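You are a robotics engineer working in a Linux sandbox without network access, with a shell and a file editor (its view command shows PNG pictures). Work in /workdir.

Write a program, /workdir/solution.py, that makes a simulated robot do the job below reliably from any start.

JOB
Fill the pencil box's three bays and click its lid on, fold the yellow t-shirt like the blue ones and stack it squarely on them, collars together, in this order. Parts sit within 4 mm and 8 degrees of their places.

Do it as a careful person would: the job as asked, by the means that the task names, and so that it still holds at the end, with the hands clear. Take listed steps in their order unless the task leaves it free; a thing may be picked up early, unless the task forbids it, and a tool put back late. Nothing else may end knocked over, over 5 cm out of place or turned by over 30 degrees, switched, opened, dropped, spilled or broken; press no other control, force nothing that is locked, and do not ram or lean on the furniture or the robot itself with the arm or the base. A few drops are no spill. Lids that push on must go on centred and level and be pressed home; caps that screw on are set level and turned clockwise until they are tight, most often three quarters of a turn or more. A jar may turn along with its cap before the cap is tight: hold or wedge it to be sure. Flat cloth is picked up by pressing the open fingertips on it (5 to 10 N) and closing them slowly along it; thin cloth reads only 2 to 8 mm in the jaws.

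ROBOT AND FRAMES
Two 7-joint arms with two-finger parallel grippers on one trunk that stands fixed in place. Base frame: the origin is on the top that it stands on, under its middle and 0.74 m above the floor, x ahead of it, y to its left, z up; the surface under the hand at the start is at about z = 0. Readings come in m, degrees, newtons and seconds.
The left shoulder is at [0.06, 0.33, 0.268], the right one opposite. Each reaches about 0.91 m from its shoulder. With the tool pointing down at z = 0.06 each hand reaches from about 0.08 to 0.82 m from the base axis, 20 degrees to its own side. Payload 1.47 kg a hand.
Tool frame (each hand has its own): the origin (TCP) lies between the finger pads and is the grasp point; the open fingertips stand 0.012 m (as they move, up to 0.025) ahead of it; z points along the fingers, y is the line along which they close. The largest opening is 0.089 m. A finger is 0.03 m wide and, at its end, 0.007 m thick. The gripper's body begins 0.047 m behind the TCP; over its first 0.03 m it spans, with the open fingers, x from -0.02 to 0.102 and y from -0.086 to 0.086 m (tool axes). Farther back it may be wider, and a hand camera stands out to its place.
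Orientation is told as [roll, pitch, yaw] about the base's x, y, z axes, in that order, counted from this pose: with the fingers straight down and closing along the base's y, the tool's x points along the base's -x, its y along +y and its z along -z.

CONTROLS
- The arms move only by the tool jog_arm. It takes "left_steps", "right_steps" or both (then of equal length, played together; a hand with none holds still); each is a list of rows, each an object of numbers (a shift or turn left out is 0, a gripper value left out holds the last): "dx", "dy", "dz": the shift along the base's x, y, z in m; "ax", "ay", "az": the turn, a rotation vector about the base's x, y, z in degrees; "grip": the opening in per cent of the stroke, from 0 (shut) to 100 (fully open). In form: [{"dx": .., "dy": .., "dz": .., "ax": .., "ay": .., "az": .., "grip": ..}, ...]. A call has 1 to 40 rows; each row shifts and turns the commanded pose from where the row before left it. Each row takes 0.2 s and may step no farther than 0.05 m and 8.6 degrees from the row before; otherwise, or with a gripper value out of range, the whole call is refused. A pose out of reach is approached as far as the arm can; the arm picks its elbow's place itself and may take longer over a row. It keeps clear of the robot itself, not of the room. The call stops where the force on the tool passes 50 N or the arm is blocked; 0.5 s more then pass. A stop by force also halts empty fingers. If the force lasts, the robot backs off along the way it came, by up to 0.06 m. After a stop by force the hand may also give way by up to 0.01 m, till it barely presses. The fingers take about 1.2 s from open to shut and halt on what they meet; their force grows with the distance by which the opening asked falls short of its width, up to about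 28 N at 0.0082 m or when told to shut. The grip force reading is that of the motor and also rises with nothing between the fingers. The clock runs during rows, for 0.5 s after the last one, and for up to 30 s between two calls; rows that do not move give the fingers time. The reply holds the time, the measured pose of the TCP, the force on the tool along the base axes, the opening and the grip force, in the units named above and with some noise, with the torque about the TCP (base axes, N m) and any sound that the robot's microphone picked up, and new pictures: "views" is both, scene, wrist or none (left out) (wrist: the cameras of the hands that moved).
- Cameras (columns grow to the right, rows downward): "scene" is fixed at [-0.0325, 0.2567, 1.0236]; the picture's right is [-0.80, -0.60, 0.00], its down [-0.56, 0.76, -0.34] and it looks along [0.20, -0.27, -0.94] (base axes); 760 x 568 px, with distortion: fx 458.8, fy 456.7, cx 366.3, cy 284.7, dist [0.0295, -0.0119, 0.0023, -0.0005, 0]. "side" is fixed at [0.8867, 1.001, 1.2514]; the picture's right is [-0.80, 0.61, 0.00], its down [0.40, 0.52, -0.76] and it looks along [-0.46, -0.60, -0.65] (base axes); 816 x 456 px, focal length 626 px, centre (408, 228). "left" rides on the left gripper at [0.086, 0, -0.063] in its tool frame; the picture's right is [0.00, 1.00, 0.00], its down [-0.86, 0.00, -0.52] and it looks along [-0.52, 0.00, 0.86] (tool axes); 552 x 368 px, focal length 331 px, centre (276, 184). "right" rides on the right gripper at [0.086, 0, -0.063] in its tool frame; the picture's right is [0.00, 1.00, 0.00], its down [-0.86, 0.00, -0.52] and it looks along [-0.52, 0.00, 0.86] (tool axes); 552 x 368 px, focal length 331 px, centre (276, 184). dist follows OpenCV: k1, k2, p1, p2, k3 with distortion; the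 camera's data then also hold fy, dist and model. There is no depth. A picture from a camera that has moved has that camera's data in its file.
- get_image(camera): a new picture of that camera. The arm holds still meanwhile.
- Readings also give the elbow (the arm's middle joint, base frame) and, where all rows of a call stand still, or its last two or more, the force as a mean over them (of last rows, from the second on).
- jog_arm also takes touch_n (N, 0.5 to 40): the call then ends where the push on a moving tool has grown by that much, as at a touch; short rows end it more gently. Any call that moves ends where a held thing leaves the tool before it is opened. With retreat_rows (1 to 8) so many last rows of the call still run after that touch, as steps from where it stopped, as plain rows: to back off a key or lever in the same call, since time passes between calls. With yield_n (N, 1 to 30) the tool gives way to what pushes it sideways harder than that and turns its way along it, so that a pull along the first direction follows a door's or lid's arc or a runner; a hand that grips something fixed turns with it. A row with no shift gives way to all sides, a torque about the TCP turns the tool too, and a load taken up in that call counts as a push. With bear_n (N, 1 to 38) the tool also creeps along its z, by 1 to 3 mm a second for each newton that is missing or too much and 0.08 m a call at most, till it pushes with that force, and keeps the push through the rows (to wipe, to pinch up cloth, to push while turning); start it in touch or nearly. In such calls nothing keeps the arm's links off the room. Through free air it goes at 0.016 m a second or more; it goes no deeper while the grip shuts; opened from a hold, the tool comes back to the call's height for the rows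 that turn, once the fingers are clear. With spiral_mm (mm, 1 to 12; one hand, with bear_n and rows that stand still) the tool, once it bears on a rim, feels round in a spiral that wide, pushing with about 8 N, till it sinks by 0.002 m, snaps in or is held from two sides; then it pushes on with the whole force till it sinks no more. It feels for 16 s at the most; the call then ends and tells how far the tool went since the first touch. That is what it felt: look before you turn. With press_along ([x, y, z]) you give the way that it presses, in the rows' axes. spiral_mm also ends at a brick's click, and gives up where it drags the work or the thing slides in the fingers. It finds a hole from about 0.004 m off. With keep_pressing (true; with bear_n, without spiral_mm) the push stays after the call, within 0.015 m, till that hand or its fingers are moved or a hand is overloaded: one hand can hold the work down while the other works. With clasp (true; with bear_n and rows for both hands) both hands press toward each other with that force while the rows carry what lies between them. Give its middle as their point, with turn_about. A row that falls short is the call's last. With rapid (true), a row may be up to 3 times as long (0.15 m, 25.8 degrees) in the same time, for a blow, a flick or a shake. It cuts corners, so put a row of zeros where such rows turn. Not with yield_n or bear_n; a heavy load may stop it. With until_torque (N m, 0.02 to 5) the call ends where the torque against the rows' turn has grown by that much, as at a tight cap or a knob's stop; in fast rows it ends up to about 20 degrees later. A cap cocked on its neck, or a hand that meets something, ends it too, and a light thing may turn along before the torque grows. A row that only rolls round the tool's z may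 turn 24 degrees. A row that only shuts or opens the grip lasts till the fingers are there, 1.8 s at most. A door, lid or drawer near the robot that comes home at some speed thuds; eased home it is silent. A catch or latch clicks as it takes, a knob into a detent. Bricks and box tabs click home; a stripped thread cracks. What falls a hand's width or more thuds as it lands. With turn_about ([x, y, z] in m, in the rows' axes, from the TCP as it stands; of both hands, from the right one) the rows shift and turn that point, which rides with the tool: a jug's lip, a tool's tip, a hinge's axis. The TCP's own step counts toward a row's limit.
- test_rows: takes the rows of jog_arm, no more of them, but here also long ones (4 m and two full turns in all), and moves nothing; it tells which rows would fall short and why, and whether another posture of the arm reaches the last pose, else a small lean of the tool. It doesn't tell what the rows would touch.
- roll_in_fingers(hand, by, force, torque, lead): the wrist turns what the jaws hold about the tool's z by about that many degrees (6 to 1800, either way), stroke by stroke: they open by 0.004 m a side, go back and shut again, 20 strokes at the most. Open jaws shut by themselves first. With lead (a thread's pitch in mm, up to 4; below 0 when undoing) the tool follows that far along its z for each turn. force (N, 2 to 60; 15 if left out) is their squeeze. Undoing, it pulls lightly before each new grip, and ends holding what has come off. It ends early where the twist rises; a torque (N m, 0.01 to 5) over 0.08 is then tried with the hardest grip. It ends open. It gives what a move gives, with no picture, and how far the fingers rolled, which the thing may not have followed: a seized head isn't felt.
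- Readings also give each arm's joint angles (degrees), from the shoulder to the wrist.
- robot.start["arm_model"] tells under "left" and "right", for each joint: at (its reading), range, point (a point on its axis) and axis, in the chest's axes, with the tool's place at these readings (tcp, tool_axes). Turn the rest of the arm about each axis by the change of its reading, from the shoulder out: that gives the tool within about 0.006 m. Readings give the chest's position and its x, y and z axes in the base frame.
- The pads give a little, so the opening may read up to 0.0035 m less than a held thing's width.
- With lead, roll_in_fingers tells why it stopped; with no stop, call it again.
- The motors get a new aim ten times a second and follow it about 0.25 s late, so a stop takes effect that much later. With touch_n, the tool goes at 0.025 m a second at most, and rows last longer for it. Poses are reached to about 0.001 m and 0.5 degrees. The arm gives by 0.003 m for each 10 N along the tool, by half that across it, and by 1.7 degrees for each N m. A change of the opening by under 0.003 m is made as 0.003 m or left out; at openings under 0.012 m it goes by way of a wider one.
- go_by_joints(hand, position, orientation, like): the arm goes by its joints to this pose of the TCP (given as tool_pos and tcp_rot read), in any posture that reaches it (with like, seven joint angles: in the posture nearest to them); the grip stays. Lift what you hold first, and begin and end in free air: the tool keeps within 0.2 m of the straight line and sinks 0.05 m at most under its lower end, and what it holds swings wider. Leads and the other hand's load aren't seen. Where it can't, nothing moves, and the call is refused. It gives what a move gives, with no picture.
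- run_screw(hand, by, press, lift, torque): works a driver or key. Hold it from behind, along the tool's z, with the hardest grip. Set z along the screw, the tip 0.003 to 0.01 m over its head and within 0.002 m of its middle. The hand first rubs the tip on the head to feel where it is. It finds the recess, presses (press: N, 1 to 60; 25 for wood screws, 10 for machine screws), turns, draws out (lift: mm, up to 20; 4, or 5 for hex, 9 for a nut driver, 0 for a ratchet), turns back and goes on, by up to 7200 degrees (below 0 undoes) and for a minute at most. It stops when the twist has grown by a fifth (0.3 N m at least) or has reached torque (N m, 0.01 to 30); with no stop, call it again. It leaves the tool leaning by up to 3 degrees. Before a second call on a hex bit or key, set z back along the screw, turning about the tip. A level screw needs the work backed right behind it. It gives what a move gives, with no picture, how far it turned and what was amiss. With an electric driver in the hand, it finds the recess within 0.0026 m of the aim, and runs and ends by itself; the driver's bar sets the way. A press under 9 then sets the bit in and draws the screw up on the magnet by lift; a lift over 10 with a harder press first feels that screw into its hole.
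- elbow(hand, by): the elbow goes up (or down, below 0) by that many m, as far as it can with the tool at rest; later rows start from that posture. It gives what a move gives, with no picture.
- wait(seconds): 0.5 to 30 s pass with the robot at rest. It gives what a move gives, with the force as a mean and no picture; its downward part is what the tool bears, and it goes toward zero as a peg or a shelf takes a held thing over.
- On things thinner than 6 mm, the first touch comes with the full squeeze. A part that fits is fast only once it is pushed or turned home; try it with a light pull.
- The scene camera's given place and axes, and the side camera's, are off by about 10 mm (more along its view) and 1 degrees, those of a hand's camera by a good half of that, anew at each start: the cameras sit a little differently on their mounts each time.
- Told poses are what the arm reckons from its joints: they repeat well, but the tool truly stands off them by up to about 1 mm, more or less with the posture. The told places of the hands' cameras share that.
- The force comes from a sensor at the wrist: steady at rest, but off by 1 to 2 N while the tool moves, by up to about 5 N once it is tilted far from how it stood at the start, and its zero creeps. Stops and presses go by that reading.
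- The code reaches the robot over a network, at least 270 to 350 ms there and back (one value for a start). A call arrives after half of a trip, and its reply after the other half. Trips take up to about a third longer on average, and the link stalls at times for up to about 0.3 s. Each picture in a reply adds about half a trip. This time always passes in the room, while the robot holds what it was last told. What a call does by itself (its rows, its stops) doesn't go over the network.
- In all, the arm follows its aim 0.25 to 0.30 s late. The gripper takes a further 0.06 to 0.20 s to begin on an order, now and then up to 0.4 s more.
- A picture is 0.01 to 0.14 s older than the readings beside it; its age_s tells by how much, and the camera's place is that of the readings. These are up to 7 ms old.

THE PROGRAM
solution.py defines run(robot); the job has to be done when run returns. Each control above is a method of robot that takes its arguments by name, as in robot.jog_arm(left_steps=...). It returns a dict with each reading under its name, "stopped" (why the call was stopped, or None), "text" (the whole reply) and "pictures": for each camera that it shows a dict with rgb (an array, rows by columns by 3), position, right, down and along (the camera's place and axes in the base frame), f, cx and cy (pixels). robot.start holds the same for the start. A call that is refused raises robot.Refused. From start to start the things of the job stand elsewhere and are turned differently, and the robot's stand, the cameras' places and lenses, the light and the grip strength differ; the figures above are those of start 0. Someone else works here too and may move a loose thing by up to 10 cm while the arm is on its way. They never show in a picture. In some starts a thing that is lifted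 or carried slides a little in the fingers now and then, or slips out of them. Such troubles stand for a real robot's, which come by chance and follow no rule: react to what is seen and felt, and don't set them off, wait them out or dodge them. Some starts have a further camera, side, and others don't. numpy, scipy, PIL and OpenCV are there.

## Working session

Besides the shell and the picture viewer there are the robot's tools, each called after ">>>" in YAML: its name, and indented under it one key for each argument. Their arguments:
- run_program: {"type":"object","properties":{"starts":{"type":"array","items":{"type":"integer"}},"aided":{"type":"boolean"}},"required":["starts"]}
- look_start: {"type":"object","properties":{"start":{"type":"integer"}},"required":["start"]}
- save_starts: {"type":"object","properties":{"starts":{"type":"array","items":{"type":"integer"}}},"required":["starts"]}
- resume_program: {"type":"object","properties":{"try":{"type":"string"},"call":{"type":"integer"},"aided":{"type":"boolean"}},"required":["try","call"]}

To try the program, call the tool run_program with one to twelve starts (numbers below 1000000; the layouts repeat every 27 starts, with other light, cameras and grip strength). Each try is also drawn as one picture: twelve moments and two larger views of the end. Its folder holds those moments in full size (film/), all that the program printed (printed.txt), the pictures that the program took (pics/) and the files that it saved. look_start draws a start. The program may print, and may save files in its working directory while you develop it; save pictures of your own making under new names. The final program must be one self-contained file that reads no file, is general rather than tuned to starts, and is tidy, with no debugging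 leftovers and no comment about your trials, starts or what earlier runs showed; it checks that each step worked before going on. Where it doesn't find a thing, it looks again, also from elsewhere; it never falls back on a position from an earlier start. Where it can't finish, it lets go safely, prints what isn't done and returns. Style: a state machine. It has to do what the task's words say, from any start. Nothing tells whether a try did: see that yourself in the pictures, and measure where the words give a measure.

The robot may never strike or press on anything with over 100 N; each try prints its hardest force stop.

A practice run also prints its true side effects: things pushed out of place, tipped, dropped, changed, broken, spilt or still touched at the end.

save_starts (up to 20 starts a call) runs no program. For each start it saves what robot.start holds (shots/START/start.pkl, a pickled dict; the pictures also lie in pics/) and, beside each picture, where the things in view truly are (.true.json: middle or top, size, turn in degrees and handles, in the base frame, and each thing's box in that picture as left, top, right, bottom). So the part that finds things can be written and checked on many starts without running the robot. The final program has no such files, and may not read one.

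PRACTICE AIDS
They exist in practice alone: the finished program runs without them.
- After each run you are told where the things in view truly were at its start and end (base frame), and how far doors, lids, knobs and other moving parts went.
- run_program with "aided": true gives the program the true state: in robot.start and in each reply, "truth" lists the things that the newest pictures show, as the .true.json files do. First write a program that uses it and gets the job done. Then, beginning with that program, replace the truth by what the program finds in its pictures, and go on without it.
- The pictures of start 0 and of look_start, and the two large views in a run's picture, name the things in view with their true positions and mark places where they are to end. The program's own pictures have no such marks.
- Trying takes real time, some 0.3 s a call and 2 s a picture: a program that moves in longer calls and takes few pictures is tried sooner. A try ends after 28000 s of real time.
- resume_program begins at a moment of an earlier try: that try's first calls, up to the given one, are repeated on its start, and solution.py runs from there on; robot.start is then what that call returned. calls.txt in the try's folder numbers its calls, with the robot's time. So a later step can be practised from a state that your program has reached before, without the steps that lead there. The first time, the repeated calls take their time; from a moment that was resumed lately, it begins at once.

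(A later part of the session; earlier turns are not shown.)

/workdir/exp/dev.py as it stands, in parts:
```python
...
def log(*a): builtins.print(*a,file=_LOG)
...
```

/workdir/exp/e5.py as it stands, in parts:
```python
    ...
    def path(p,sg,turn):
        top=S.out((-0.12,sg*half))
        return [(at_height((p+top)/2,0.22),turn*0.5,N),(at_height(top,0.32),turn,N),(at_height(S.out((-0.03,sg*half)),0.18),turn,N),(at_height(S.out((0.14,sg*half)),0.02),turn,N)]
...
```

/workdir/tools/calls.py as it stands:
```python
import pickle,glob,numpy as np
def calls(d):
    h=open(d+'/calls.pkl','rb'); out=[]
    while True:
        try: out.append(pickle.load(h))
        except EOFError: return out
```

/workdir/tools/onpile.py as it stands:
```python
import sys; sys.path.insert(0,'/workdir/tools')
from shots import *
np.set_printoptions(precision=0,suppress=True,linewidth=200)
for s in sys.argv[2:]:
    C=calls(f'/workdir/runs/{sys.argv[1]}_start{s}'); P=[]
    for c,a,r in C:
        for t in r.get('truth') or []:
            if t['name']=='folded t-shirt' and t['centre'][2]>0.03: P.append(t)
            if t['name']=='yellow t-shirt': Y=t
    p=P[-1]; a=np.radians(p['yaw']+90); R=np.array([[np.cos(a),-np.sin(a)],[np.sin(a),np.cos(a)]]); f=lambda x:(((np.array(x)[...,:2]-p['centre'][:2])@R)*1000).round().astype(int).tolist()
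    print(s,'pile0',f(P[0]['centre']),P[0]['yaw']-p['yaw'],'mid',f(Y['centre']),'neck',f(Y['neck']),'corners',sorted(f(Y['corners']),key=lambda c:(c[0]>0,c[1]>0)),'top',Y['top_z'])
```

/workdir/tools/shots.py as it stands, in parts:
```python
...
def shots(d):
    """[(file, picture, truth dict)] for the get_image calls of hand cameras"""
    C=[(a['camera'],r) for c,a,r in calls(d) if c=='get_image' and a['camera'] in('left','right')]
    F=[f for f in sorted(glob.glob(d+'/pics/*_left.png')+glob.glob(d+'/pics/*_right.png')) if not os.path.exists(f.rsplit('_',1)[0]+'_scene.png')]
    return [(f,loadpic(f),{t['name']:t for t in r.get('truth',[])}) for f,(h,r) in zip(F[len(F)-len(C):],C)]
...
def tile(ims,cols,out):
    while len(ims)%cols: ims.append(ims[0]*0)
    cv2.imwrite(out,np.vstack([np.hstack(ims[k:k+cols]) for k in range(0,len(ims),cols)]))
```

View /workdir/view/a.png

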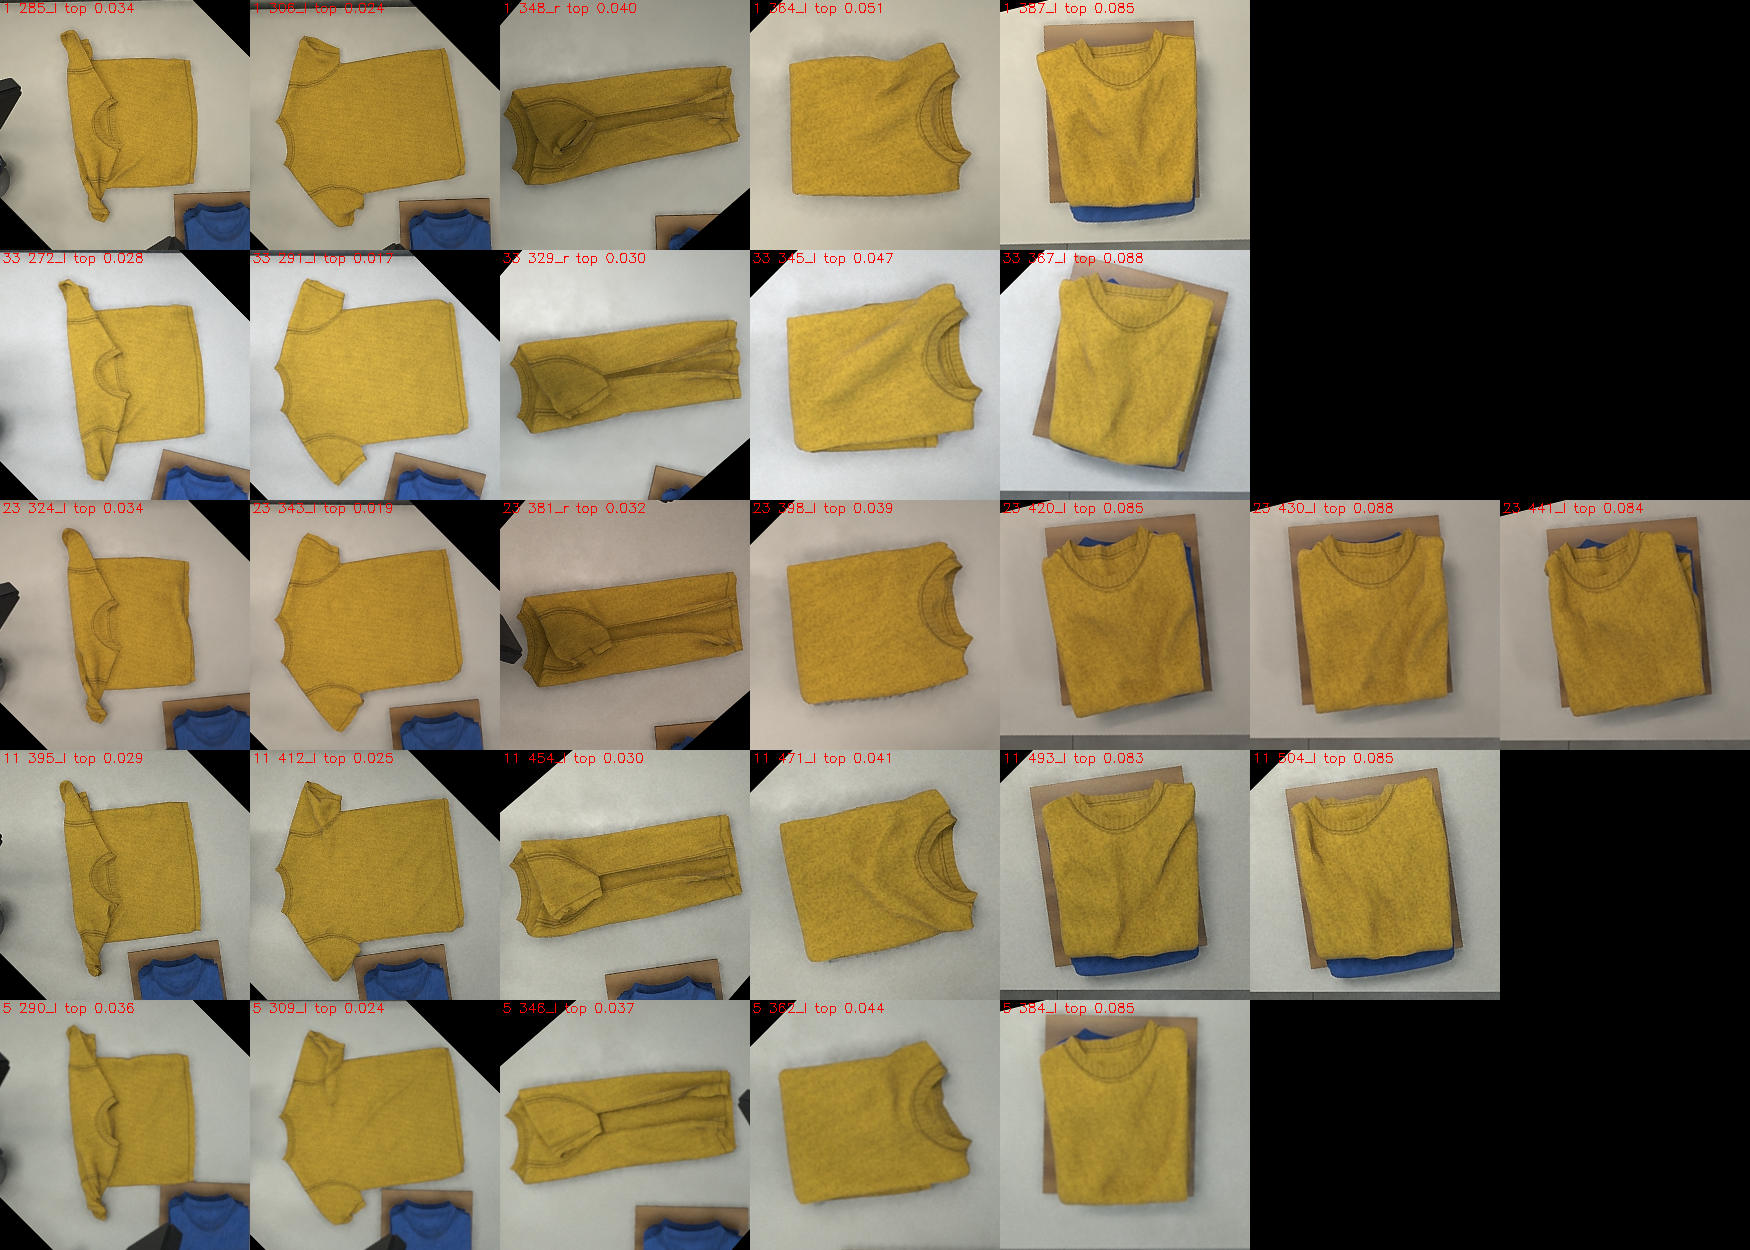

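```bash
cd /workdir && cat > tools/lg.sh <<'E'
#!/bin/bash
# lg.sh run 'TAG|TAG' starts...
r=$1; t=$2; shift; shift
for s in "$@"; do echo -n "== $s "; grep -E "^($t)" /workdir/runs/${r}_start$s/log.txt | cut -c1-${W:-110} | uniq -c | sed -e 's/^ *1 //' -e 's/^ *//' | tr '\n' ';'; echo; done
E
python tools/onpile.py 022 1 33 23 11 5 21 22 12 13 26; echo; python tools/onpile.py 021 1 2 7 5 0 3 8 12 13 26 | cut -c1-40; cat > /tmp/e.py <<'E'
import sys,os,re,pickle,glob; sys.path.insert(0,'/workdir/tools')
from shots import shots,calls,truth,start,tile
ims=[]
for s,idx in (('0',(9,10,11,12,13,14)),('4',(11,12,13,14,15,16)),('4',(33,34,35,36,37,38))):
    d=f'/workdir/runs/022_start{s}'; S=shots(d)
    for n in idx:
        f,p,T=S[n+2]; im=p['rgb'][:,:,::-1].copy(); import cv2
        cv2.putText(im,s+' '+os.path.basename(f),(5,25),0,.8,(0,0,255),2); ims.append(cv2.resize(im,None,fx=.55,fy=.55))
tile(ims,6,'view/a.png')
E
rm view/a.png; python /tmp/e.py
```

```text
1 pile0 [29, 1] -1.0 mid [26, 2] neck [127, 0] corners [[-77, -76], [-74, 78], [131, -92], [120, 108]] top 0.085
33 pile0 [14, 0] 0.0 mid [3, 8] neck [112, 18] corners [[-90, -75], [-96, 79], [114, -80], [98, 107]] top 0.088
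23 pile0 [4, 7] 1.0 mid [0, 9] neck [103, 37] corners [[-89, -79], [-106, 87], [117, -55], [103, 95]] top 0.084
11 pile0 [26, -1] 0.0 mid [20, 5] neck [123, 16] corners [[-84, -76], [-72, 89], [130, -81], [119, 95]] top 0.085
5 pile0 [-3, -4] -1.0 mid [-4, 4] neck [103, 12] corners [[-98, -80], [-108, 73], [112, -77], [78, 104]] top 0.085
21 pile0 [24, 8] 0.0 mid [21, 2] neck [121, -2] corners [[-73, -79], [-74, 86], [124, -84], [110, 93]] top 0.087
22 pile0 [9, 0] -1.0 mid [3, 8] neck [113, 20] corners [[-94, -78], [-96, 82], [109, -87], [109, 100]] top 0.084
12 pile0 [20, -4] 1.0 mid [18, 3] neck [118, 2] corners [[-87, -84], [-78, 90], [125, -98], [102, 109]] top 0.082
13 pile0 [16, 1] 1.0 mid [15, 10] neck [119, 13] corners [[-87, -84], [-86, 89], [120, -89], [111, 107]] top 0.09
26 pile0 [16, 1] 0.0 mid [9, 7] neck [116, 14] corners [[-83, -86], [-90, 77], [116, -91], [109, 97]] top 0.085

1 pile0 [1, 0] -1.0 mid [-18, 19] neck [
2 pile0 [-2, -7] 0.0 mid [-10, -3] neck 
7 pile0 [2, -1] 0.0 mid [-22, -2] neck [
5 pile0 [3, 0] 0.0 mid [-12, -5] neck [8
0 pile0 [6, 0] 0.0 mid [-4, 8] neck [99,
3 pile0 [2, 0] 1.0 mid [-14, 9] neck [86
8 pile0 [0, 0] 0.0 mid [-14, 1] neck [89
12 pile0 [4, 0] 0.0 mid [-2, 1] neck [91
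13 pile0 [1, 0] 0.0 mid [0, -14] neck [9
26 pile0 [1, -1] 0.0 mid [-14, -22] neck
```

View /workdir/view/a.png

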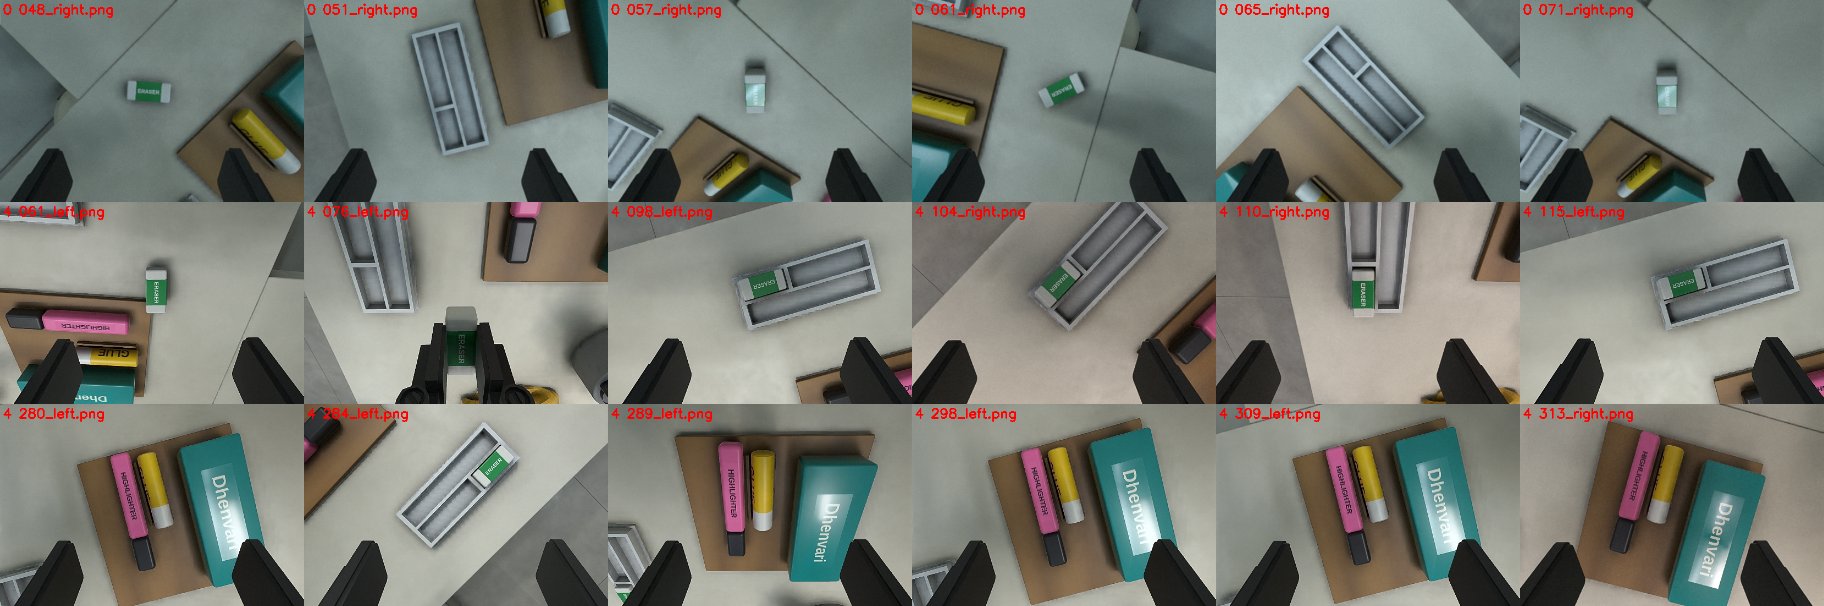

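```bash
cd /workdir && cat > tools/moved.py <<'E'
import sys,glob; sys.path.insert(0,'/workdir/tools')
from calls import calls
import numpy as np
for s in sys.argv[2:]:
    C=calls(f'/workdir/runs/{sys.argv[1]}_start{s}'); last={}; print('==',s)
    for i,(c,a,r) in enumerate(C,1):
        for t in r.get('truth') or []:
            if 'shirt' not in t['name']:
                p=np.array(t['centre'])
                if t['name'] in last and np.linalg.norm(p-last[t['name']][1])>0.0035:
                    print(' ',t['name'][-11:],'#%d-%d'%(last[t['name']][0],i),((p-last[t['name']][1])*1e3).round().astype(int).tolist(),'to',t['centre'],t['yaw'],t.get('tilt'))
                last[t['name']]=(i,p)
E
python tools/moved.py 022 4 | head -24;  python tools/moved.py 022 21 22 23 11; grep -n "^SETBACK" -B2 runs/022_start22/log.txt runs/022_start21/log.txt runs/022_start23/log.txt -h | cut -c1-200 | sed 's/the force on the tool changed by as much as was asked//' 
```

```text
== 4
  hool eraser #54-55 [0, 1, 75] to [0.335, -0.055, 0.086] -130.0 10
  hool eraser #55-56 [-121, 128, -4] to [0.214, 0.073, 0.082] 136.0 8
  hool eraser #60-61 [59, 62, -35] to [0.273, 0.136, 0.048] 136.0 8
  hool eraser #61-62 [-1, -1, -11] to [0.272, 0.135, 0.037] 136.0 8
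  hool eraser #64-65 [0, 0, -12] to [0.273, 0.136, 0.025] 136.0 8
  hool eraser #68-69 [0, -1, -6] to [0.273, 0.135, 0.019] 136.0 7
  hool eraser #151-152 [-1, 0, 65] to [0.273, 0.137, 0.082] 135.0 16
  hool eraser #152-153 [-27, 25, 0] to [0.246, 0.162, 0.082] 136.0 16
  hool eraser #153-154 [-60, -61, -34] to [0.186, 0.101, 0.048] 136.0 16
  hool eraser #154-155 [0, -1, -35] to [0.186, 0.1, 0.013] 136.0 16
  hool eraser #155-156 [-2, 2, -5] to [0.184, 0.102, 0.008] 136.0 0
  hool eraser #174-175 [-1, 0, 75] to [0.185, 0.104, 0.083] 135.0 1
  hool eraser #175-176 [31, -30, 0] to [0.216, 0.074, 0.083] 135.0 0
  hool eraser #180-181 [61, 59, -33] to [0.276, 0.135, 0.049] 135.0 0
  hool eraser #181-182 [-1, 1, -12] to [0.275, 0.136, 0.037] 136.0 1
  hool eraser #184-185 [0, -1, -13] to [0.276, 0.135, 0.024] 135.0 0
  hool eraser #186-187 [0, 0, -5] to [0.276, 0.136, 0.02] 136.0 0
  hool eraser #187-188 [-1, 0, 5] to [0.275, 0.136, 0.025] 135.0 0
  hool eraser #192-193 [0, 0, 4] to [0.274, 0.137, 0.025] 136.0 1
  hool eraser #193-194 [3, -2, -1] to [0.277, 0.135, 0.024] 136.0 0
  hool eraser #196-197 [0, 1, -4] to [0.277, 0.135, 0.021] 135.0 0
  hool eraser #197-198 [0, 0, 4] to [0.277, 0.135, 0.025] 136.0 0
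  hool eraser #201-202 [0, 0, -13] to [0.275, 0.136, 0.013] 136.0 0
== 21
  hool eraser #55-56 [12, 55, 74] to [0.188, -0.241, 0.082] 168.0 0
  hool eraser #56-57 [74, 55, 0] to [0.262, -0.186, 0.082] 159.0 0
  hool eraser #58-59 [0, 0, -47] to [0.263, -0.185, 0.035] 159.0 0
  hool eraser #59-60 [-3, -2, -27] to [0.26, -0.187, 0.008] 129.0 0
  hool eraser #99-100 [0, 1, 76] to [0.26, -0.186, 0.084] 127.0 1
  hool eraser #100-101 [1, 193, 0] to [0.261, 0.007, 0.084] 147.0 0
  hool eraser #105-106 [46, 71, -36] to [0.308, 0.078, 0.048] 147.0 0
  hool eraser #106-107 [0, 0, -10] to [0.308, 0.078, 0.038] 146.0 0
  hool eraser #109-110 [-1, 0, -12] to [0.309, 0.078, 0.026] 147.0 0
  hool eraser #113-114 [0, 0, -4] to [0.309, 0.078, 0.021] 147.0 0
  hool eraser #114-115 [0, 0, 5] to [0.309, 0.078, 0.026] 147.0 0
  hool eraser #118-119 [0, 0, -5] to [0.308, 0.079, 0.021] 147.0 0
  hool eraser #119-120 [-1, 0, 5] to [0.307, 0.079, 0.026] 147.0 0
  hool eraser #120-121 [3, -2, 0] to [0.31, 0.077, 0.026] 147.0 0
  hool eraser #126-127 [0, 0, -6] to [0.308, 0.077, 0.02] 147.0 0
  hool eraser #127-128 [0, 0, -8] to [0.308, 0.077, 0.012] 148.0 0
   glue stick #149-150 [0, 0, 68] to [0.23, -0.081, 0.084] 135.0 12
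   glue stick #150-151 [86, 53, 1] to [0.316, -0.028, 0.085] 146.0 12
   glue stick #155-156 [46, 71, -36] to [0.362, 0.043, 0.049] 146.0 12
   glue stick #156-157 [1, 0, -10] to [0.363, 0.043, 0.039] 146.0 12
   glue stick #158-159 [1, 0, -11] to [0.363, 0.043, 0.028] 146.0 12
   glue stick #162-163 [0, -1, -9] to [0.363, 0.042, 0.018] 146.0 12
   glue stick #163-164 [-1, 1, -4] to [0.362, 0.043, 0.014] 148.0 11
  highlighter #186-187 [1, -1, 69] to [0.24, -0.022, 0.083] 134.0 0
  highlighter #187-188 [45, -14, -1] to [0.285, -0.036, 0.082] 146.0 0
  highlighter #192-193 [47, 70, -35] to [0.331, 0.034, 0.048] 146.0 0
  highlighter #193-194 [-1, 1, -11] to [0.33, 0.035, 0.037] 146.0 0
  highlighter #196-197 [-1, 1, -12] to [0.33, 0.034, 0.025] 146.0 0
  highlighter #200-201 [0, 0, -4] to [0.331, 0.035, 0.021] 147.0 0
  highlighter #201-202 [0, 0, 5] to [0.331, 0.035, 0.026] 147.0 0
  highlighter #205-206 [1, 0, -5] to [0.33, 0.035, 0.02] 147.0 0
  highlighter #206-207 [0, 0, -8] to [0.33, 0.035, 0.012] 147.0 0
  cil box lid #235-236 [1, -1, 69] to [0.164, -0.1, 0.088] 136.0 0
  cil box lid #236-237 [125, 75, 0] to [0.289, -0.025, 0.088] 147.0 0
  cil box lid #241-242 [-126, -77, 2] to [0.163, -0.101, 0.089] 136.0 0
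  cil box lid #242-243 [1, 1, -70] to [0.164, -0.1, 0.019] 136.0 0
  cil box lid #271-272 [0, 1, 69] to [0.164, -0.099, 0.088] 136.0 1
  cil box lid #272-273 [125, 74, 0] to [0.289, -0.025, 0.088] 147.0 0
  cil box lid #277-278 [48, 70, -35] to [0.336, 0.045, 0.053] 147.0 0
  cil box lid #278-279 [1, 1, -10] to [0.337, 0.046, 0.043] 146.0 0
  cil box lid #281-282 [0, 0, -13] to [0.336, 0.045, 0.03] 146.0 0
  cil box lid #285-286 [1, 0, -13] to [0.337, 0.045, 0.018] 146.0 0
  pencil box #292-293 [3, -4, 0] to [0.34, 0.041, 0.007] 146.0 0
  highlighter #292-293 [3, -3, 0] to [0.333, 0.032, 0.012] 146.0 0
   glue stick #292-293 [3, -3, 0] to [0.367, 0.038, 0.014] 146.0 11
  hool eraser #292-293 [4, -3, 0] to [0.314, 0.074, 0.012] 146.0 0
  cil box lid #292-293 [3, -4, -1] to [0.34, 0.041, 0.017] 146.0 0
== 22
  hool eraser #57-58 [-7, 14, 75] to [0.13, -0.182, 0.083] 115.0 0
  hool eraser #58-59 [68, 212, 0] to [0.198, 0.03, 0.083] 143.0 0
  hool eraser #63-64 [50, 67, -34] to [0.249, 0.097, 0.048] 143.0 0
  hool eraser #64-65 [1, 1, -10] to [0.25, 0.098, 0.038] 143.0 0
  hool eraser #67-68 [1, 0, -11] to [0.25, 0.097, 0.025] 143.0 0
  hool eraser #71-72 [0, 0, -10] to [0.249, 0.097, 0.014] 143.0 0
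   glue stick #96-97 [1, 1, 69] to [0.234, -0.084, 0.085] 135.0 11
   glue stick #97-98 [16, 76, 0] to [0.25, -0.008, 0.085] 142.0 10
   glue stick #102-103 [50, 68, -36] to [0.3, 0.059, 0.049] 143.0 11
   glue stick #103-104 [2, -1, -10] to [0.302, 0.058, 0.039] 143.0 11
   glue stick #106-107 [0, 0, -12] to [0.3, 0.059, 0.027] 143.0 11
   glue stick #110-111 [1, 0, -8] to [0.301, 0.059, 0.018] 143.0 11
   glue stick #111-112 [0, 0, -4] to [0.301, 0.059, 0.014] 143.0 11
  highlighter #129-130 [-30, 8, 0] to [0.214, -0.017, 0.014] 135.0 0
  highlighter #144-145 [6, -21, 0] to [0.221, -0.039, 0.014] 135.0 0
  highlighter #163-164 [0, 0, 69] to [0.222, -0.038, 0.083] 135.0 0
  highlighter #164-165 [-5, 24, 0] to [0.217, -0.014, 0.083] 143.0 0
  highlighter #169-170 [51, 67, -36] to [0.268, 0.054, 0.048] 143.0 0
  highlighter #170-171 [0, -1, -11] to [0.268, 0.053, 0.037] 143.0 0
  highlighter #173-174 [0, 1, -12] to [0.269, 0.054, 0.025] 142.0 0
  highlighter #177-178 [0, -1, -5] to [0.269, 0.053, 0.02] 143.0 0
  highlighter #178-179 [0, 1, 6] to [0.269, 0.054, 0.026] 143.0 0
  highlighter #182-183 [0, -1, -11] to [0.267, 0.054, 0.014] 143.0 0
  cil box lid #207-208 [-1, 0, 69] to [0.166, -0.103, 0.088] 135.0 0
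  cil box lid #208-209 [60, 103, 0] to [0.226, 0.0, 0.088] 143.0 0
  cil box lid #213-214 [51, 68, -36] to [0.277, 0.067, 0.053] 143.0 0
  cil box lid #214-215 [1, 0, -10] to [0.278, 0.067, 0.043] 143.0 0
  cil box lid #217-218 [0, 0, -12] to [0.277, 0.068, 0.03] 143.0 0
  cil box lid #221-222 [0, 0, -12] to [0.278, 0.066, 0.018] 143.0 0
  pencil box #228-229 [3, -3, 0] to [0.28, 0.063, 0.007] 143.0 0
  highlighter #228-229 [3, -3, 0] to [0.272, 0.053, 0.012] 143.0 0
   glue stick #228-229 [3, -3, -1] to [0.307, 0.059, 0.013] 143.0 11
  hool eraser #228-229 [3, -3, 0] to [0.255, 0.097, 0.012] 143.0 0
  cil box lid #228-229 [3, -4, -1] to [0.28, 0.063, 0.017] 143.0 0
== 23
  hool eraser #48-49 [42, 78, 74] to [0.142, 0.099, 0.082] 61.0 1
  hool eraser #49-50 [12, 19, 2] to [0.154, 0.118, 0.084] -47.0 0
  hool eraser #50-51 [61, 59, -36] to [0.215, 0.177, 0.048] -47.0 0
  hool eraser #51-52 [0, 0, -40] to [0.215, 0.177, 0.008] -47.0 0
  hool eraser #67-68 [-43, -7, 0] to [0.172, 0.169, 0.008] -36.0 0
  hool eraser #68-69 [-31, -3, 0] to [0.141, 0.166, 0.008] -31.0 0
  hool eraser #98-99 [1, 1, 75] to [0.142, 0.167, 0.083] -31.0 1
  hool eraser #99-100 [84, -100, 0] to [0.226, 0.067, 0.083] -47.0 0
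  hool eraser #104-105 [61, 59, -35] to [0.288, 0.125, 0.048] -47.0 0
  hool eraser #105-106 [-1, 0, -10] to [0.287, 0.125, 0.038] -47.0 0
  hool eraser #108-109 [-1, 0, -12] to [0.288, 0.124, 0.025] -47.0 0
  hool eraser #112-113 [0, 0, -13] to [0.287, 0.125, 0.013] -47.0 0
   glue stick #136-137 [0, -1, 69] to [0.23, -0.085, 0.085] 130.0 10
   glue stick #137-138 [41, 104, -1] to [0.271, 0.019, 0.084] 133.0 10
   glue stick #142-143 [62, 57, -35] to [0.333, 0.077, 0.05] 133.0 10
   glue stick #143-144 [0, 0, -11] to [0.333, 0.077, 0.039] 133.0 10
   glue stick #146-147 [0, 0, -11] to [0.333, 0.077, 0.028] 133.0 10
   glue stick #150-151 [0, 0, -8] to [0.333, 0.077, 0.018] 133.0 10
   glue stick #151-152 [-1, -1, -4] to [0.332, 0.076, 0.014] 133.0 11
  highlighter #174-175 [1, 0, 70] to [0.246, -0.026, 0.084] 130.0 0
  highlighter #175-176 [-10, 46, -1] to [0.236, 0.02, 0.083] 133.0 0
  highlighter #180-181 [62, 59, -35] to [0.299, 0.079, 0.048] 133.0 0
  highlighter #181-182 [-1, -1, -10] to [0.298, 0.078, 0.038] 133.0 0
  highlighter #184-185 [0, 0, -12] to [0.299, 0.078, 0.025] 133.0 0
  highlighter #188-189 [0, 0, -8] to [0.298, 0.079, 0.018] 133.0 0
  highlighter #189-190 [1, 1, -6] to [0.299, 0.08, 0.012] 133.0 0
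  cil box lid #217-218 [0, 0, 69] to [0.16, -0.097, 0.088] 130.0 0
  cil box lid #218-219 [84, 127, -1] to [0.244, 0.03, 0.087] 133.0 0
  cil box lid #223-224 [62, 57, -33] to [0.307, 0.087, 0.053] 133.0 0
  cil box lid #224-225 [0, 1, -12] to [0.307, 0.088, 0.041] 133.0 0
  cil box lid #227-228 [-1, -1, -11] to [0.306, 0.087, 0.03] 133.0 0
  cil box lid #231-232 [1, 0, -11] to [0.307, 0.087, 0.018] 133.0 0
  pencil box #238-239 [3, -4, 0] to [0.31, 0.083, 0.007] 133.0 0
  highlighter #238-239 [3, -4, 0] to [0.302, 0.075, 0.012] 133.0 0
   glue stick #238-239 [4, -4, 0] to [0.336, 0.074, 0.014] 133.0 9
  hool eraser #238-239 [3, -4, 0] to [0.291, 0.122, 0.012] -47.0 0
  cil box lid #238-239 [3, -4, -1] to [0.31, 0.083, 0.017] 133.0 0
== 11
  hool eraser #50-51 [0, -1, 73] to [0.226, 0.05, 0.081] -74.0 1
  hool eraser #51-52 [93, -94, -73] to [0.319, -0.044, 0.008] -33.0 0
  hool eraser #82-83 [-1, 1, 74] to [0.317, -0.044, 0.082] -33.0 0
  hool eraser #83-84 [8, -10, 1] to [0.325, -0.054, 0.083] -45.0 0
  hool eraser #88-89 [59, 60, -36] to [0.385, 0.006, 0.047] -45.0 0
  hool eraser #89-90 [1, 1, -11] to [0.386, 0.007, 0.036] -45.0 0
  hool eraser #92-93 [-1, 0, -12] to [0.385, 0.006, 0.025] -45.0 0
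  hool eraser #96-97 [0, 0, -11] to [0.385, 0.005, 0.013] -45.0 0
   glue stick #121-122 [-1, 0, 70] to [0.303, -0.156, 0.086] 135.0 11
   glue stick #122-123 [69, 56, -2] to [0.372, -0.1, 0.084] 135.0 11
   glue stick #127-128 [59, 60, -34] to [0.431, -0.04, 0.051] 135.0 11
   glue stick #128-129 [1, 0, -12] to [0.432, -0.04, 0.039] 135.0 12
   glue stick #131-132 [0, 0, -12] to [0.432, -0.04, 0.027] 135.0 11
   glue stick #135-136 [1, 0, -9] to [0.433, -0.04, 0.018] 135.0 12
   glue stick #136-137 [-1, 1, -4] to [0.432, -0.039, 0.014] 135.0 11
  highlighter #159-160 [0, 1, 75] to [0.445, 0.031, 0.083] -38.0 0
  highlighter #160-161 [-110, -134, -69] to [0.335, -0.103, 0.014] -43.0 0
  highlighter #177-178 [-17, -24, 0] to [0.318, -0.127, 0.014] -43.0 0
  highlighter #204-205 [-1, 0, 70] to [0.316, -0.128, 0.084] -43.0 0
  highlighter #205-206 [21, 29, -1] to [0.337, -0.099, 0.083] -45.0 0
  highlighter #210-211 [60, 58, -34] to [0.397, -0.041, 0.049] -45.0 0
  highlighter #211-212 [1, 2, -12] to [0.398, -0.039, 0.037] -45.0 0
  highlighter #214-215 [0, 0, -12] to [0.397, -0.04, 0.025] -46.0 1
  highlighter #218-219 [0, 0, -11] to [0.398, -0.04, 0.014] -45.0 0
  cil box lid #249-250 [0, 1, 68] to [0.236, -0.173, 0.087] 135.0 0
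  cil box lid #250-251 [92, 72, -68] to [0.328, -0.101, 0.019] 130.0 0
  cil box lid #253-254 [-4, -5, 0] to [0.324, -0.106, 0.019] 130.0 0
  cil box lid #282-283 [-1, -1, 69] to [0.322, -0.107, 0.088] 130.0 0
  cil box lid #283-284 [26, 17, 0] to [0.348, -0.09, 0.088] 135.0 1
  cil box lid #288-289 [61, 59, -34] to [0.408, -0.031, 0.053] 135.0 1
  cil box lid #289-290 [0, 1, -10] to [0.408, -0.03, 0.043] 135.0 0
  cil box lid #292-293 [0, 0, -12] to [0.407, -0.03, 0.029] 135.0 1
  cil box lid #296-297 [0, 0, -10] to [0.408, -0.03, 0.019] 135.0 1
  pencil box #303-304 [4, 5, 0] to [0.413, -0.025, 0.007] 135.0 0
  highlighter #303-304 [4, 4, 0] to [0.404, -0.034, 0.012] -45.0 0
   glue stick #303-304 [5, 4, -1] to [0.44, -0.033, 0.013] 135.0 11
  hool eraser #303-304 [5, 4, 0] to [0.393, 0.011, 0.012] -45.0 0
  cil box lid #303-304 [4, 5, -1] to [0.413, -0.025, 0.017] 135.0 0
142-  #132 jog_arm real 1.2 (303) t=214.5  ('l', [0.2445, -0.0252, 0.0588], [0.1, 0.4, -0.4], 0.0273)
143-  #133 jog_arm real 2.6 (305) t=216.7 stopped in row 7 (left hand): ; the c ('l', [0.2454, -0.0253, 0.0468], [0.1, 0.8, 0.3], 0.0273)
144:SETBACK fill something is in the way of the fingers at the highlighter
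--
148-  #136 jog_arm real 2.0 (311) t=222.4  ('l', [0.2029, 0.0003, 0.1263], [0.2, -0.1, -0.4], 0.0884)
149-  #137 get_image real 2.0 (313) t=None 
150:SETBACK fill the highlighter is no longer where it was
--
78-  #71 jog_arm real 1.2 (200) t=134.0  ('r', [0.3605, -0.0442, 0.112], [-0.4, 0.4, 0.3], 0.0888)
79-  #72 get_image real 1.2 (201) t=None 
80:SETBACK fill the eraser is no longer where it was
--
259-  #241 get_image real 1.2 (529) t=None 
260-  #242 jog_arm real 4.0 (533) t=397.5  ('l', [0.1633, -0.1003, 0.1084], [0.2, 0.0, -0.7], 0.0588)
261:SETBACK cover the lid did not go into its place
--
448-  #393 jog_arm real 37.1 (1899) t=728.1  ('l', [-0.1744, 0.0947, 0.0296], [0.4, -0.4, 0.9], 0.0401) ('r', [-0.2598, 0.0071, 0.0331], [-0.1, -0.8, 0.7], 0.0401)
449-  #394 jog_arm real 13.6 (1912) t=729.4  ('l', [-0.1722, 0.096, 0.0774], [0.0, -0.2, 0.2], 0.0401) ('r', [-0.2576, 0.0055, 0.0782], [-0.1, -0.6, 0.4], 0.0401)
450:SETBACK fold_half the fingers took no cloth
--
486-  #425 jog_arm real 21.6 (2030) t=776.1  ('l', [-0.1768, 0.1184, 0.0322], [0.2, -0.6, 0.8], 0.0401) ('r', [-0.2586, 0.0242, 0.0313], [0.1, -0.8, 1.1], 0.0401)
487-  #426 jog_arm real 8.5 (2039) t=777.4  ('l', [-0.175, 0.1187, 0.0814], [0.3, 0.0, 0.1], 0.0401) ('r', [-0.2569, 0.0235, 0.0775], [-0.1, -0.5, 0.4], 0.0401)
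488:SETBACK fold_half the fingers took no cloth
--
78-  #71 jog_arm real 2.3 (187) t=128.2  ('r', [0.214, 0.1779, 0.0339], [-0.1, 0.1, -0.1], 0.0273)
79-  #72 jog_arm real 2.2 (189) t=130.1  ('r', [0.2136, 0.178, 0.0339], [-0.2, 0.3, 0.0], 0.0)
80:SETBACK fill the eraser is not properly in the fingers
--
85-  #76 jog_arm real 1.9 (199) t=138.9  ('r', [0.1902, 0.1362, 0.1026], [-0.2, 0.0, 0.2], 0.0889)
86-  #77 get_image real 1.8 (201) t=None 
87:SETBACK fill the eraser is no longer where it was
```

```bash
cd /workdir && rm -f view/a.png && python tools/stage.py view/a.png 250 7 022 FLAT:0:0.3:0.004,FLAT:-1:0.3:0.004,HALF:0:0.24:0.008,HALF:-1:0.24:0.008,PACKET:0:0.16:0.012,ONPILE:0:0.16:0.055,ONPILE:1:0.16:0.055 21 22 12 13 26; grep -E "^  #(5[5-9]|60|39[0-2]|42[2-4]|45[0-9]) " runs/022_start21/log.txt | cut -c1-220 | sed 's/the force on the tool changed by as much as was asked//'; tools/lg.sh 022 'SIDE|HALF' 21 22 5; for s in 1 33 23 11 5 21 22 12 13 26; do grep -A14 "^HALF" runs/022_start$s/log.txt | grep -o "0\.00[0-9]*) ('.', .*, 0\.00[0-9]*)$" | head -1; done
```

```text
  #55 jog_arm real 3.0 (153) t=102.8  ('l', [0.1776, -0.2899, 0.0315], [0.5, -0.2, 0.0], 0.0401)
  #56 jog_arm real 4.8 (157) t=105.7  ('l', [0.1892, -0.2347, 0.1055], [0.8, -0.2, -0.4], 0.0401)
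  #57 jog_arm real 4.2 (162) t=107.4  ('l', [0.2642, -0.1802, 0.1053], [0.5, -0.3, -0.4], 0.0401)
  #58 jog_arm real 2.0 (164) t=108.5  ('l', [0.2654, -0.179, 0.1051], [0.4, -0.2, -0.5], 0.0401)
  #59 jog_arm real 9.0 (173) t=114.0  ('l', [0.2649, -0.1788, 0.0591], [0.4, -0.1, -0.6], 0.0401)
  #60 jog_arm real 3.4 (176) t=115.8  ('l', [0.2648, -0.1785, 0.0599], [0.5, -0.5, 0.0], 0.048)
  #390 jog_arm real 2.2 (1767) t=716.8  ('l', [-0.1723, 0.0949, 0.0963], [-0.1, -0.2, 0.2], 0.0264) ('r', [-0.2589, 0.0058, 0.0966], [-0.2, -0.5, 0.4], 0.0271)
  #391 jog_arm real 9.0 (1776) t=718.6  ('l', [-0.1742, 0.0944, 0.0291], [0.6, 2.1, 10.6], 0.0271) ('r', [-0.2596, 0.0067, 0.0317], [0.1, -1.0, 6.0], 0.0271)
  #392 jog_arm real 85.2 (1861) t=724.9  ('l', [-0.1733, 0.0944, 0.0289], [2.1, 1.6, 12.4], 0.0) ('r', [-0.2598, 0.007, 0.0319], [-0.5, -0.5, 6.5], 0.0031)
  #422 jog_arm real 2.1 (1958) t=768.1  ('l', [-0.1748, 0.1174, 0.0976], [0.0, -0.1, -0.3], 0.0276) ('r', [-0.2574, 0.0236, 0.0956], [-0.1, -0.5, 0.5], 0.0269)
  #423 jog_arm real 18.2 (1977) t=770.7  ('l', [-0.1779, 0.1184, 0.0311], [0.6, 2.7, 16.6], 0.0276) ('r', [-0.2579, 0.0243, 0.0308], [0.1, -0.7, 5.3], 0.0271)
  #424 jog_arm real 32.2 (2009) t=773.3  ('l', [-0.176, 0.1183, 0.0318], [1.0, -0.5, 6.7], 0.0019) ('r', [-0.2587, 0.0245, 0.0305], [0.1, -0.6, 7.3], 0.0)
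  #450 jog_arm real 1.0 (2206) t=832.0  ('l', [-0.4153, 0.2652, 0.319], [0.1, 0.2, 0.1], 0.0883)
  #451 get_image real 1.0 (2207) t=None 
  #452 go_by_joints real 3.8 (2211) t=836.4  ('l', [-0.3959, 0.1959, 0.104], [0.0, 0.2, 0.0], 0.0883)
  #453 jog_arm real 1.0 (2212) t=837.5  ('l', [-0.3965, 0.196, 0.1037], [-0.4, 0.2, 0.0], 0.0883)
  #454 jog_arm real 6.0 (2218) t=839.1  ('l', [-0.3964, 0.1962, 0.0267], [0.0, 0.4, 2.0], 0.0888)
  #455 jog_arm real 27.2 (2246) t=842.5  ('l', [-0.4398, 0.3382, 0.0245], [0.1, -0.8, 3.4], 0.0893)
  #456 jog_arm real 12.3 (2258) t=844.0  ('l', [-0.4399, 0.3382, 0.1074], [-0.1, 0.3, 0.0], 0.0883)
  #457 go_by_joints real 3.3 (2261) t=846.7  ('l', [-0.2989, 0.5883, 0.3544], [0.0, 0.3, 0.3], 0.0883)
  #458 jog_arm real 1.2 (2263) t=847.8  ('l', [-0.2989, 0.5882, 0.3544], [-0.3, 0.2, 0.1], 0.0883)
  #459 get_image real 1.6 (2264) t=None 
== 21 SIDE [0.028 0.131];SIDE [0.346 0.177];SIDE [ 0.016 -0.127];SIDE [ 0.319 -0.233];HALF [0.418 0.049] 0.195;HALF [ 0.4   -0.078] 0.195;HALF [0.399 0.055] 0.180;HALF [ 0.386 -0.074] 0.180;HALF [0.398 0.06 ] 0.180;HALF [ 0.381 -0.079] 0.180;
== 22 SIDE [0.023 0.134];SIDE [0.324 0.221];SIDE [ 0.016 -0.131];SIDE [ 0.324 -0.232];HALF [0.393 0.081] 0.185;HALF [ 0.401 -0.059] 0.185;
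== 5 SIDE [0.027 0.129];SIDE [0.327 0.209];SIDE [ 0.016 -0.13 ];SIDE [ 0.318 -0.223];HALF [0.401 0.07 ] 0.188;HALF [ 0.384 -0.081] 0.188;
0.0037) ('r', [-0.2718, 0.004, 0.0321], [-0.4, 0.7, 7.3], 0.0019)
0.0032) ('r', [-0.2759, -0.0027, 0.0317], [-0.5, 1.3, 6.2], 0.0025)
0.004) ('r', [-0.2653, 0.0016, 0.0322], [-0.6, -0.3, 7.4], 0.0029)
0.0048) ('r', [-0.2703, 0.021, 0.0317], [1.1, -1.0, 7.9], 0.0019)
0.0023) ('r', [-0.2881, 0.0138, 0.0318], [0.5, 2.2, 7.0], 0.0049)
0.0024) ('r', [-0.2773, 0.0112, 0.032], [-0.4, -0.3, 6.5], 0.0041)
0.0023) ('r', [-0.2393, 0.0089, 0.0311], [-2.7, 0.2, 6.9], 0.0021)
0.0032) ('r', [0.2888, -0.1169, 0.0319], [0.7, 0.4, 5.8], 0.0032)
0.0036) ('r', [0.2719, -0.1017, 0.0323], [0.5, -0.2, 6.7], 0.0052)
0.0019) ('r', [0.2645, -0.0849, 0.0308], [0.7, 0.2, 6.9], 0.004)
```

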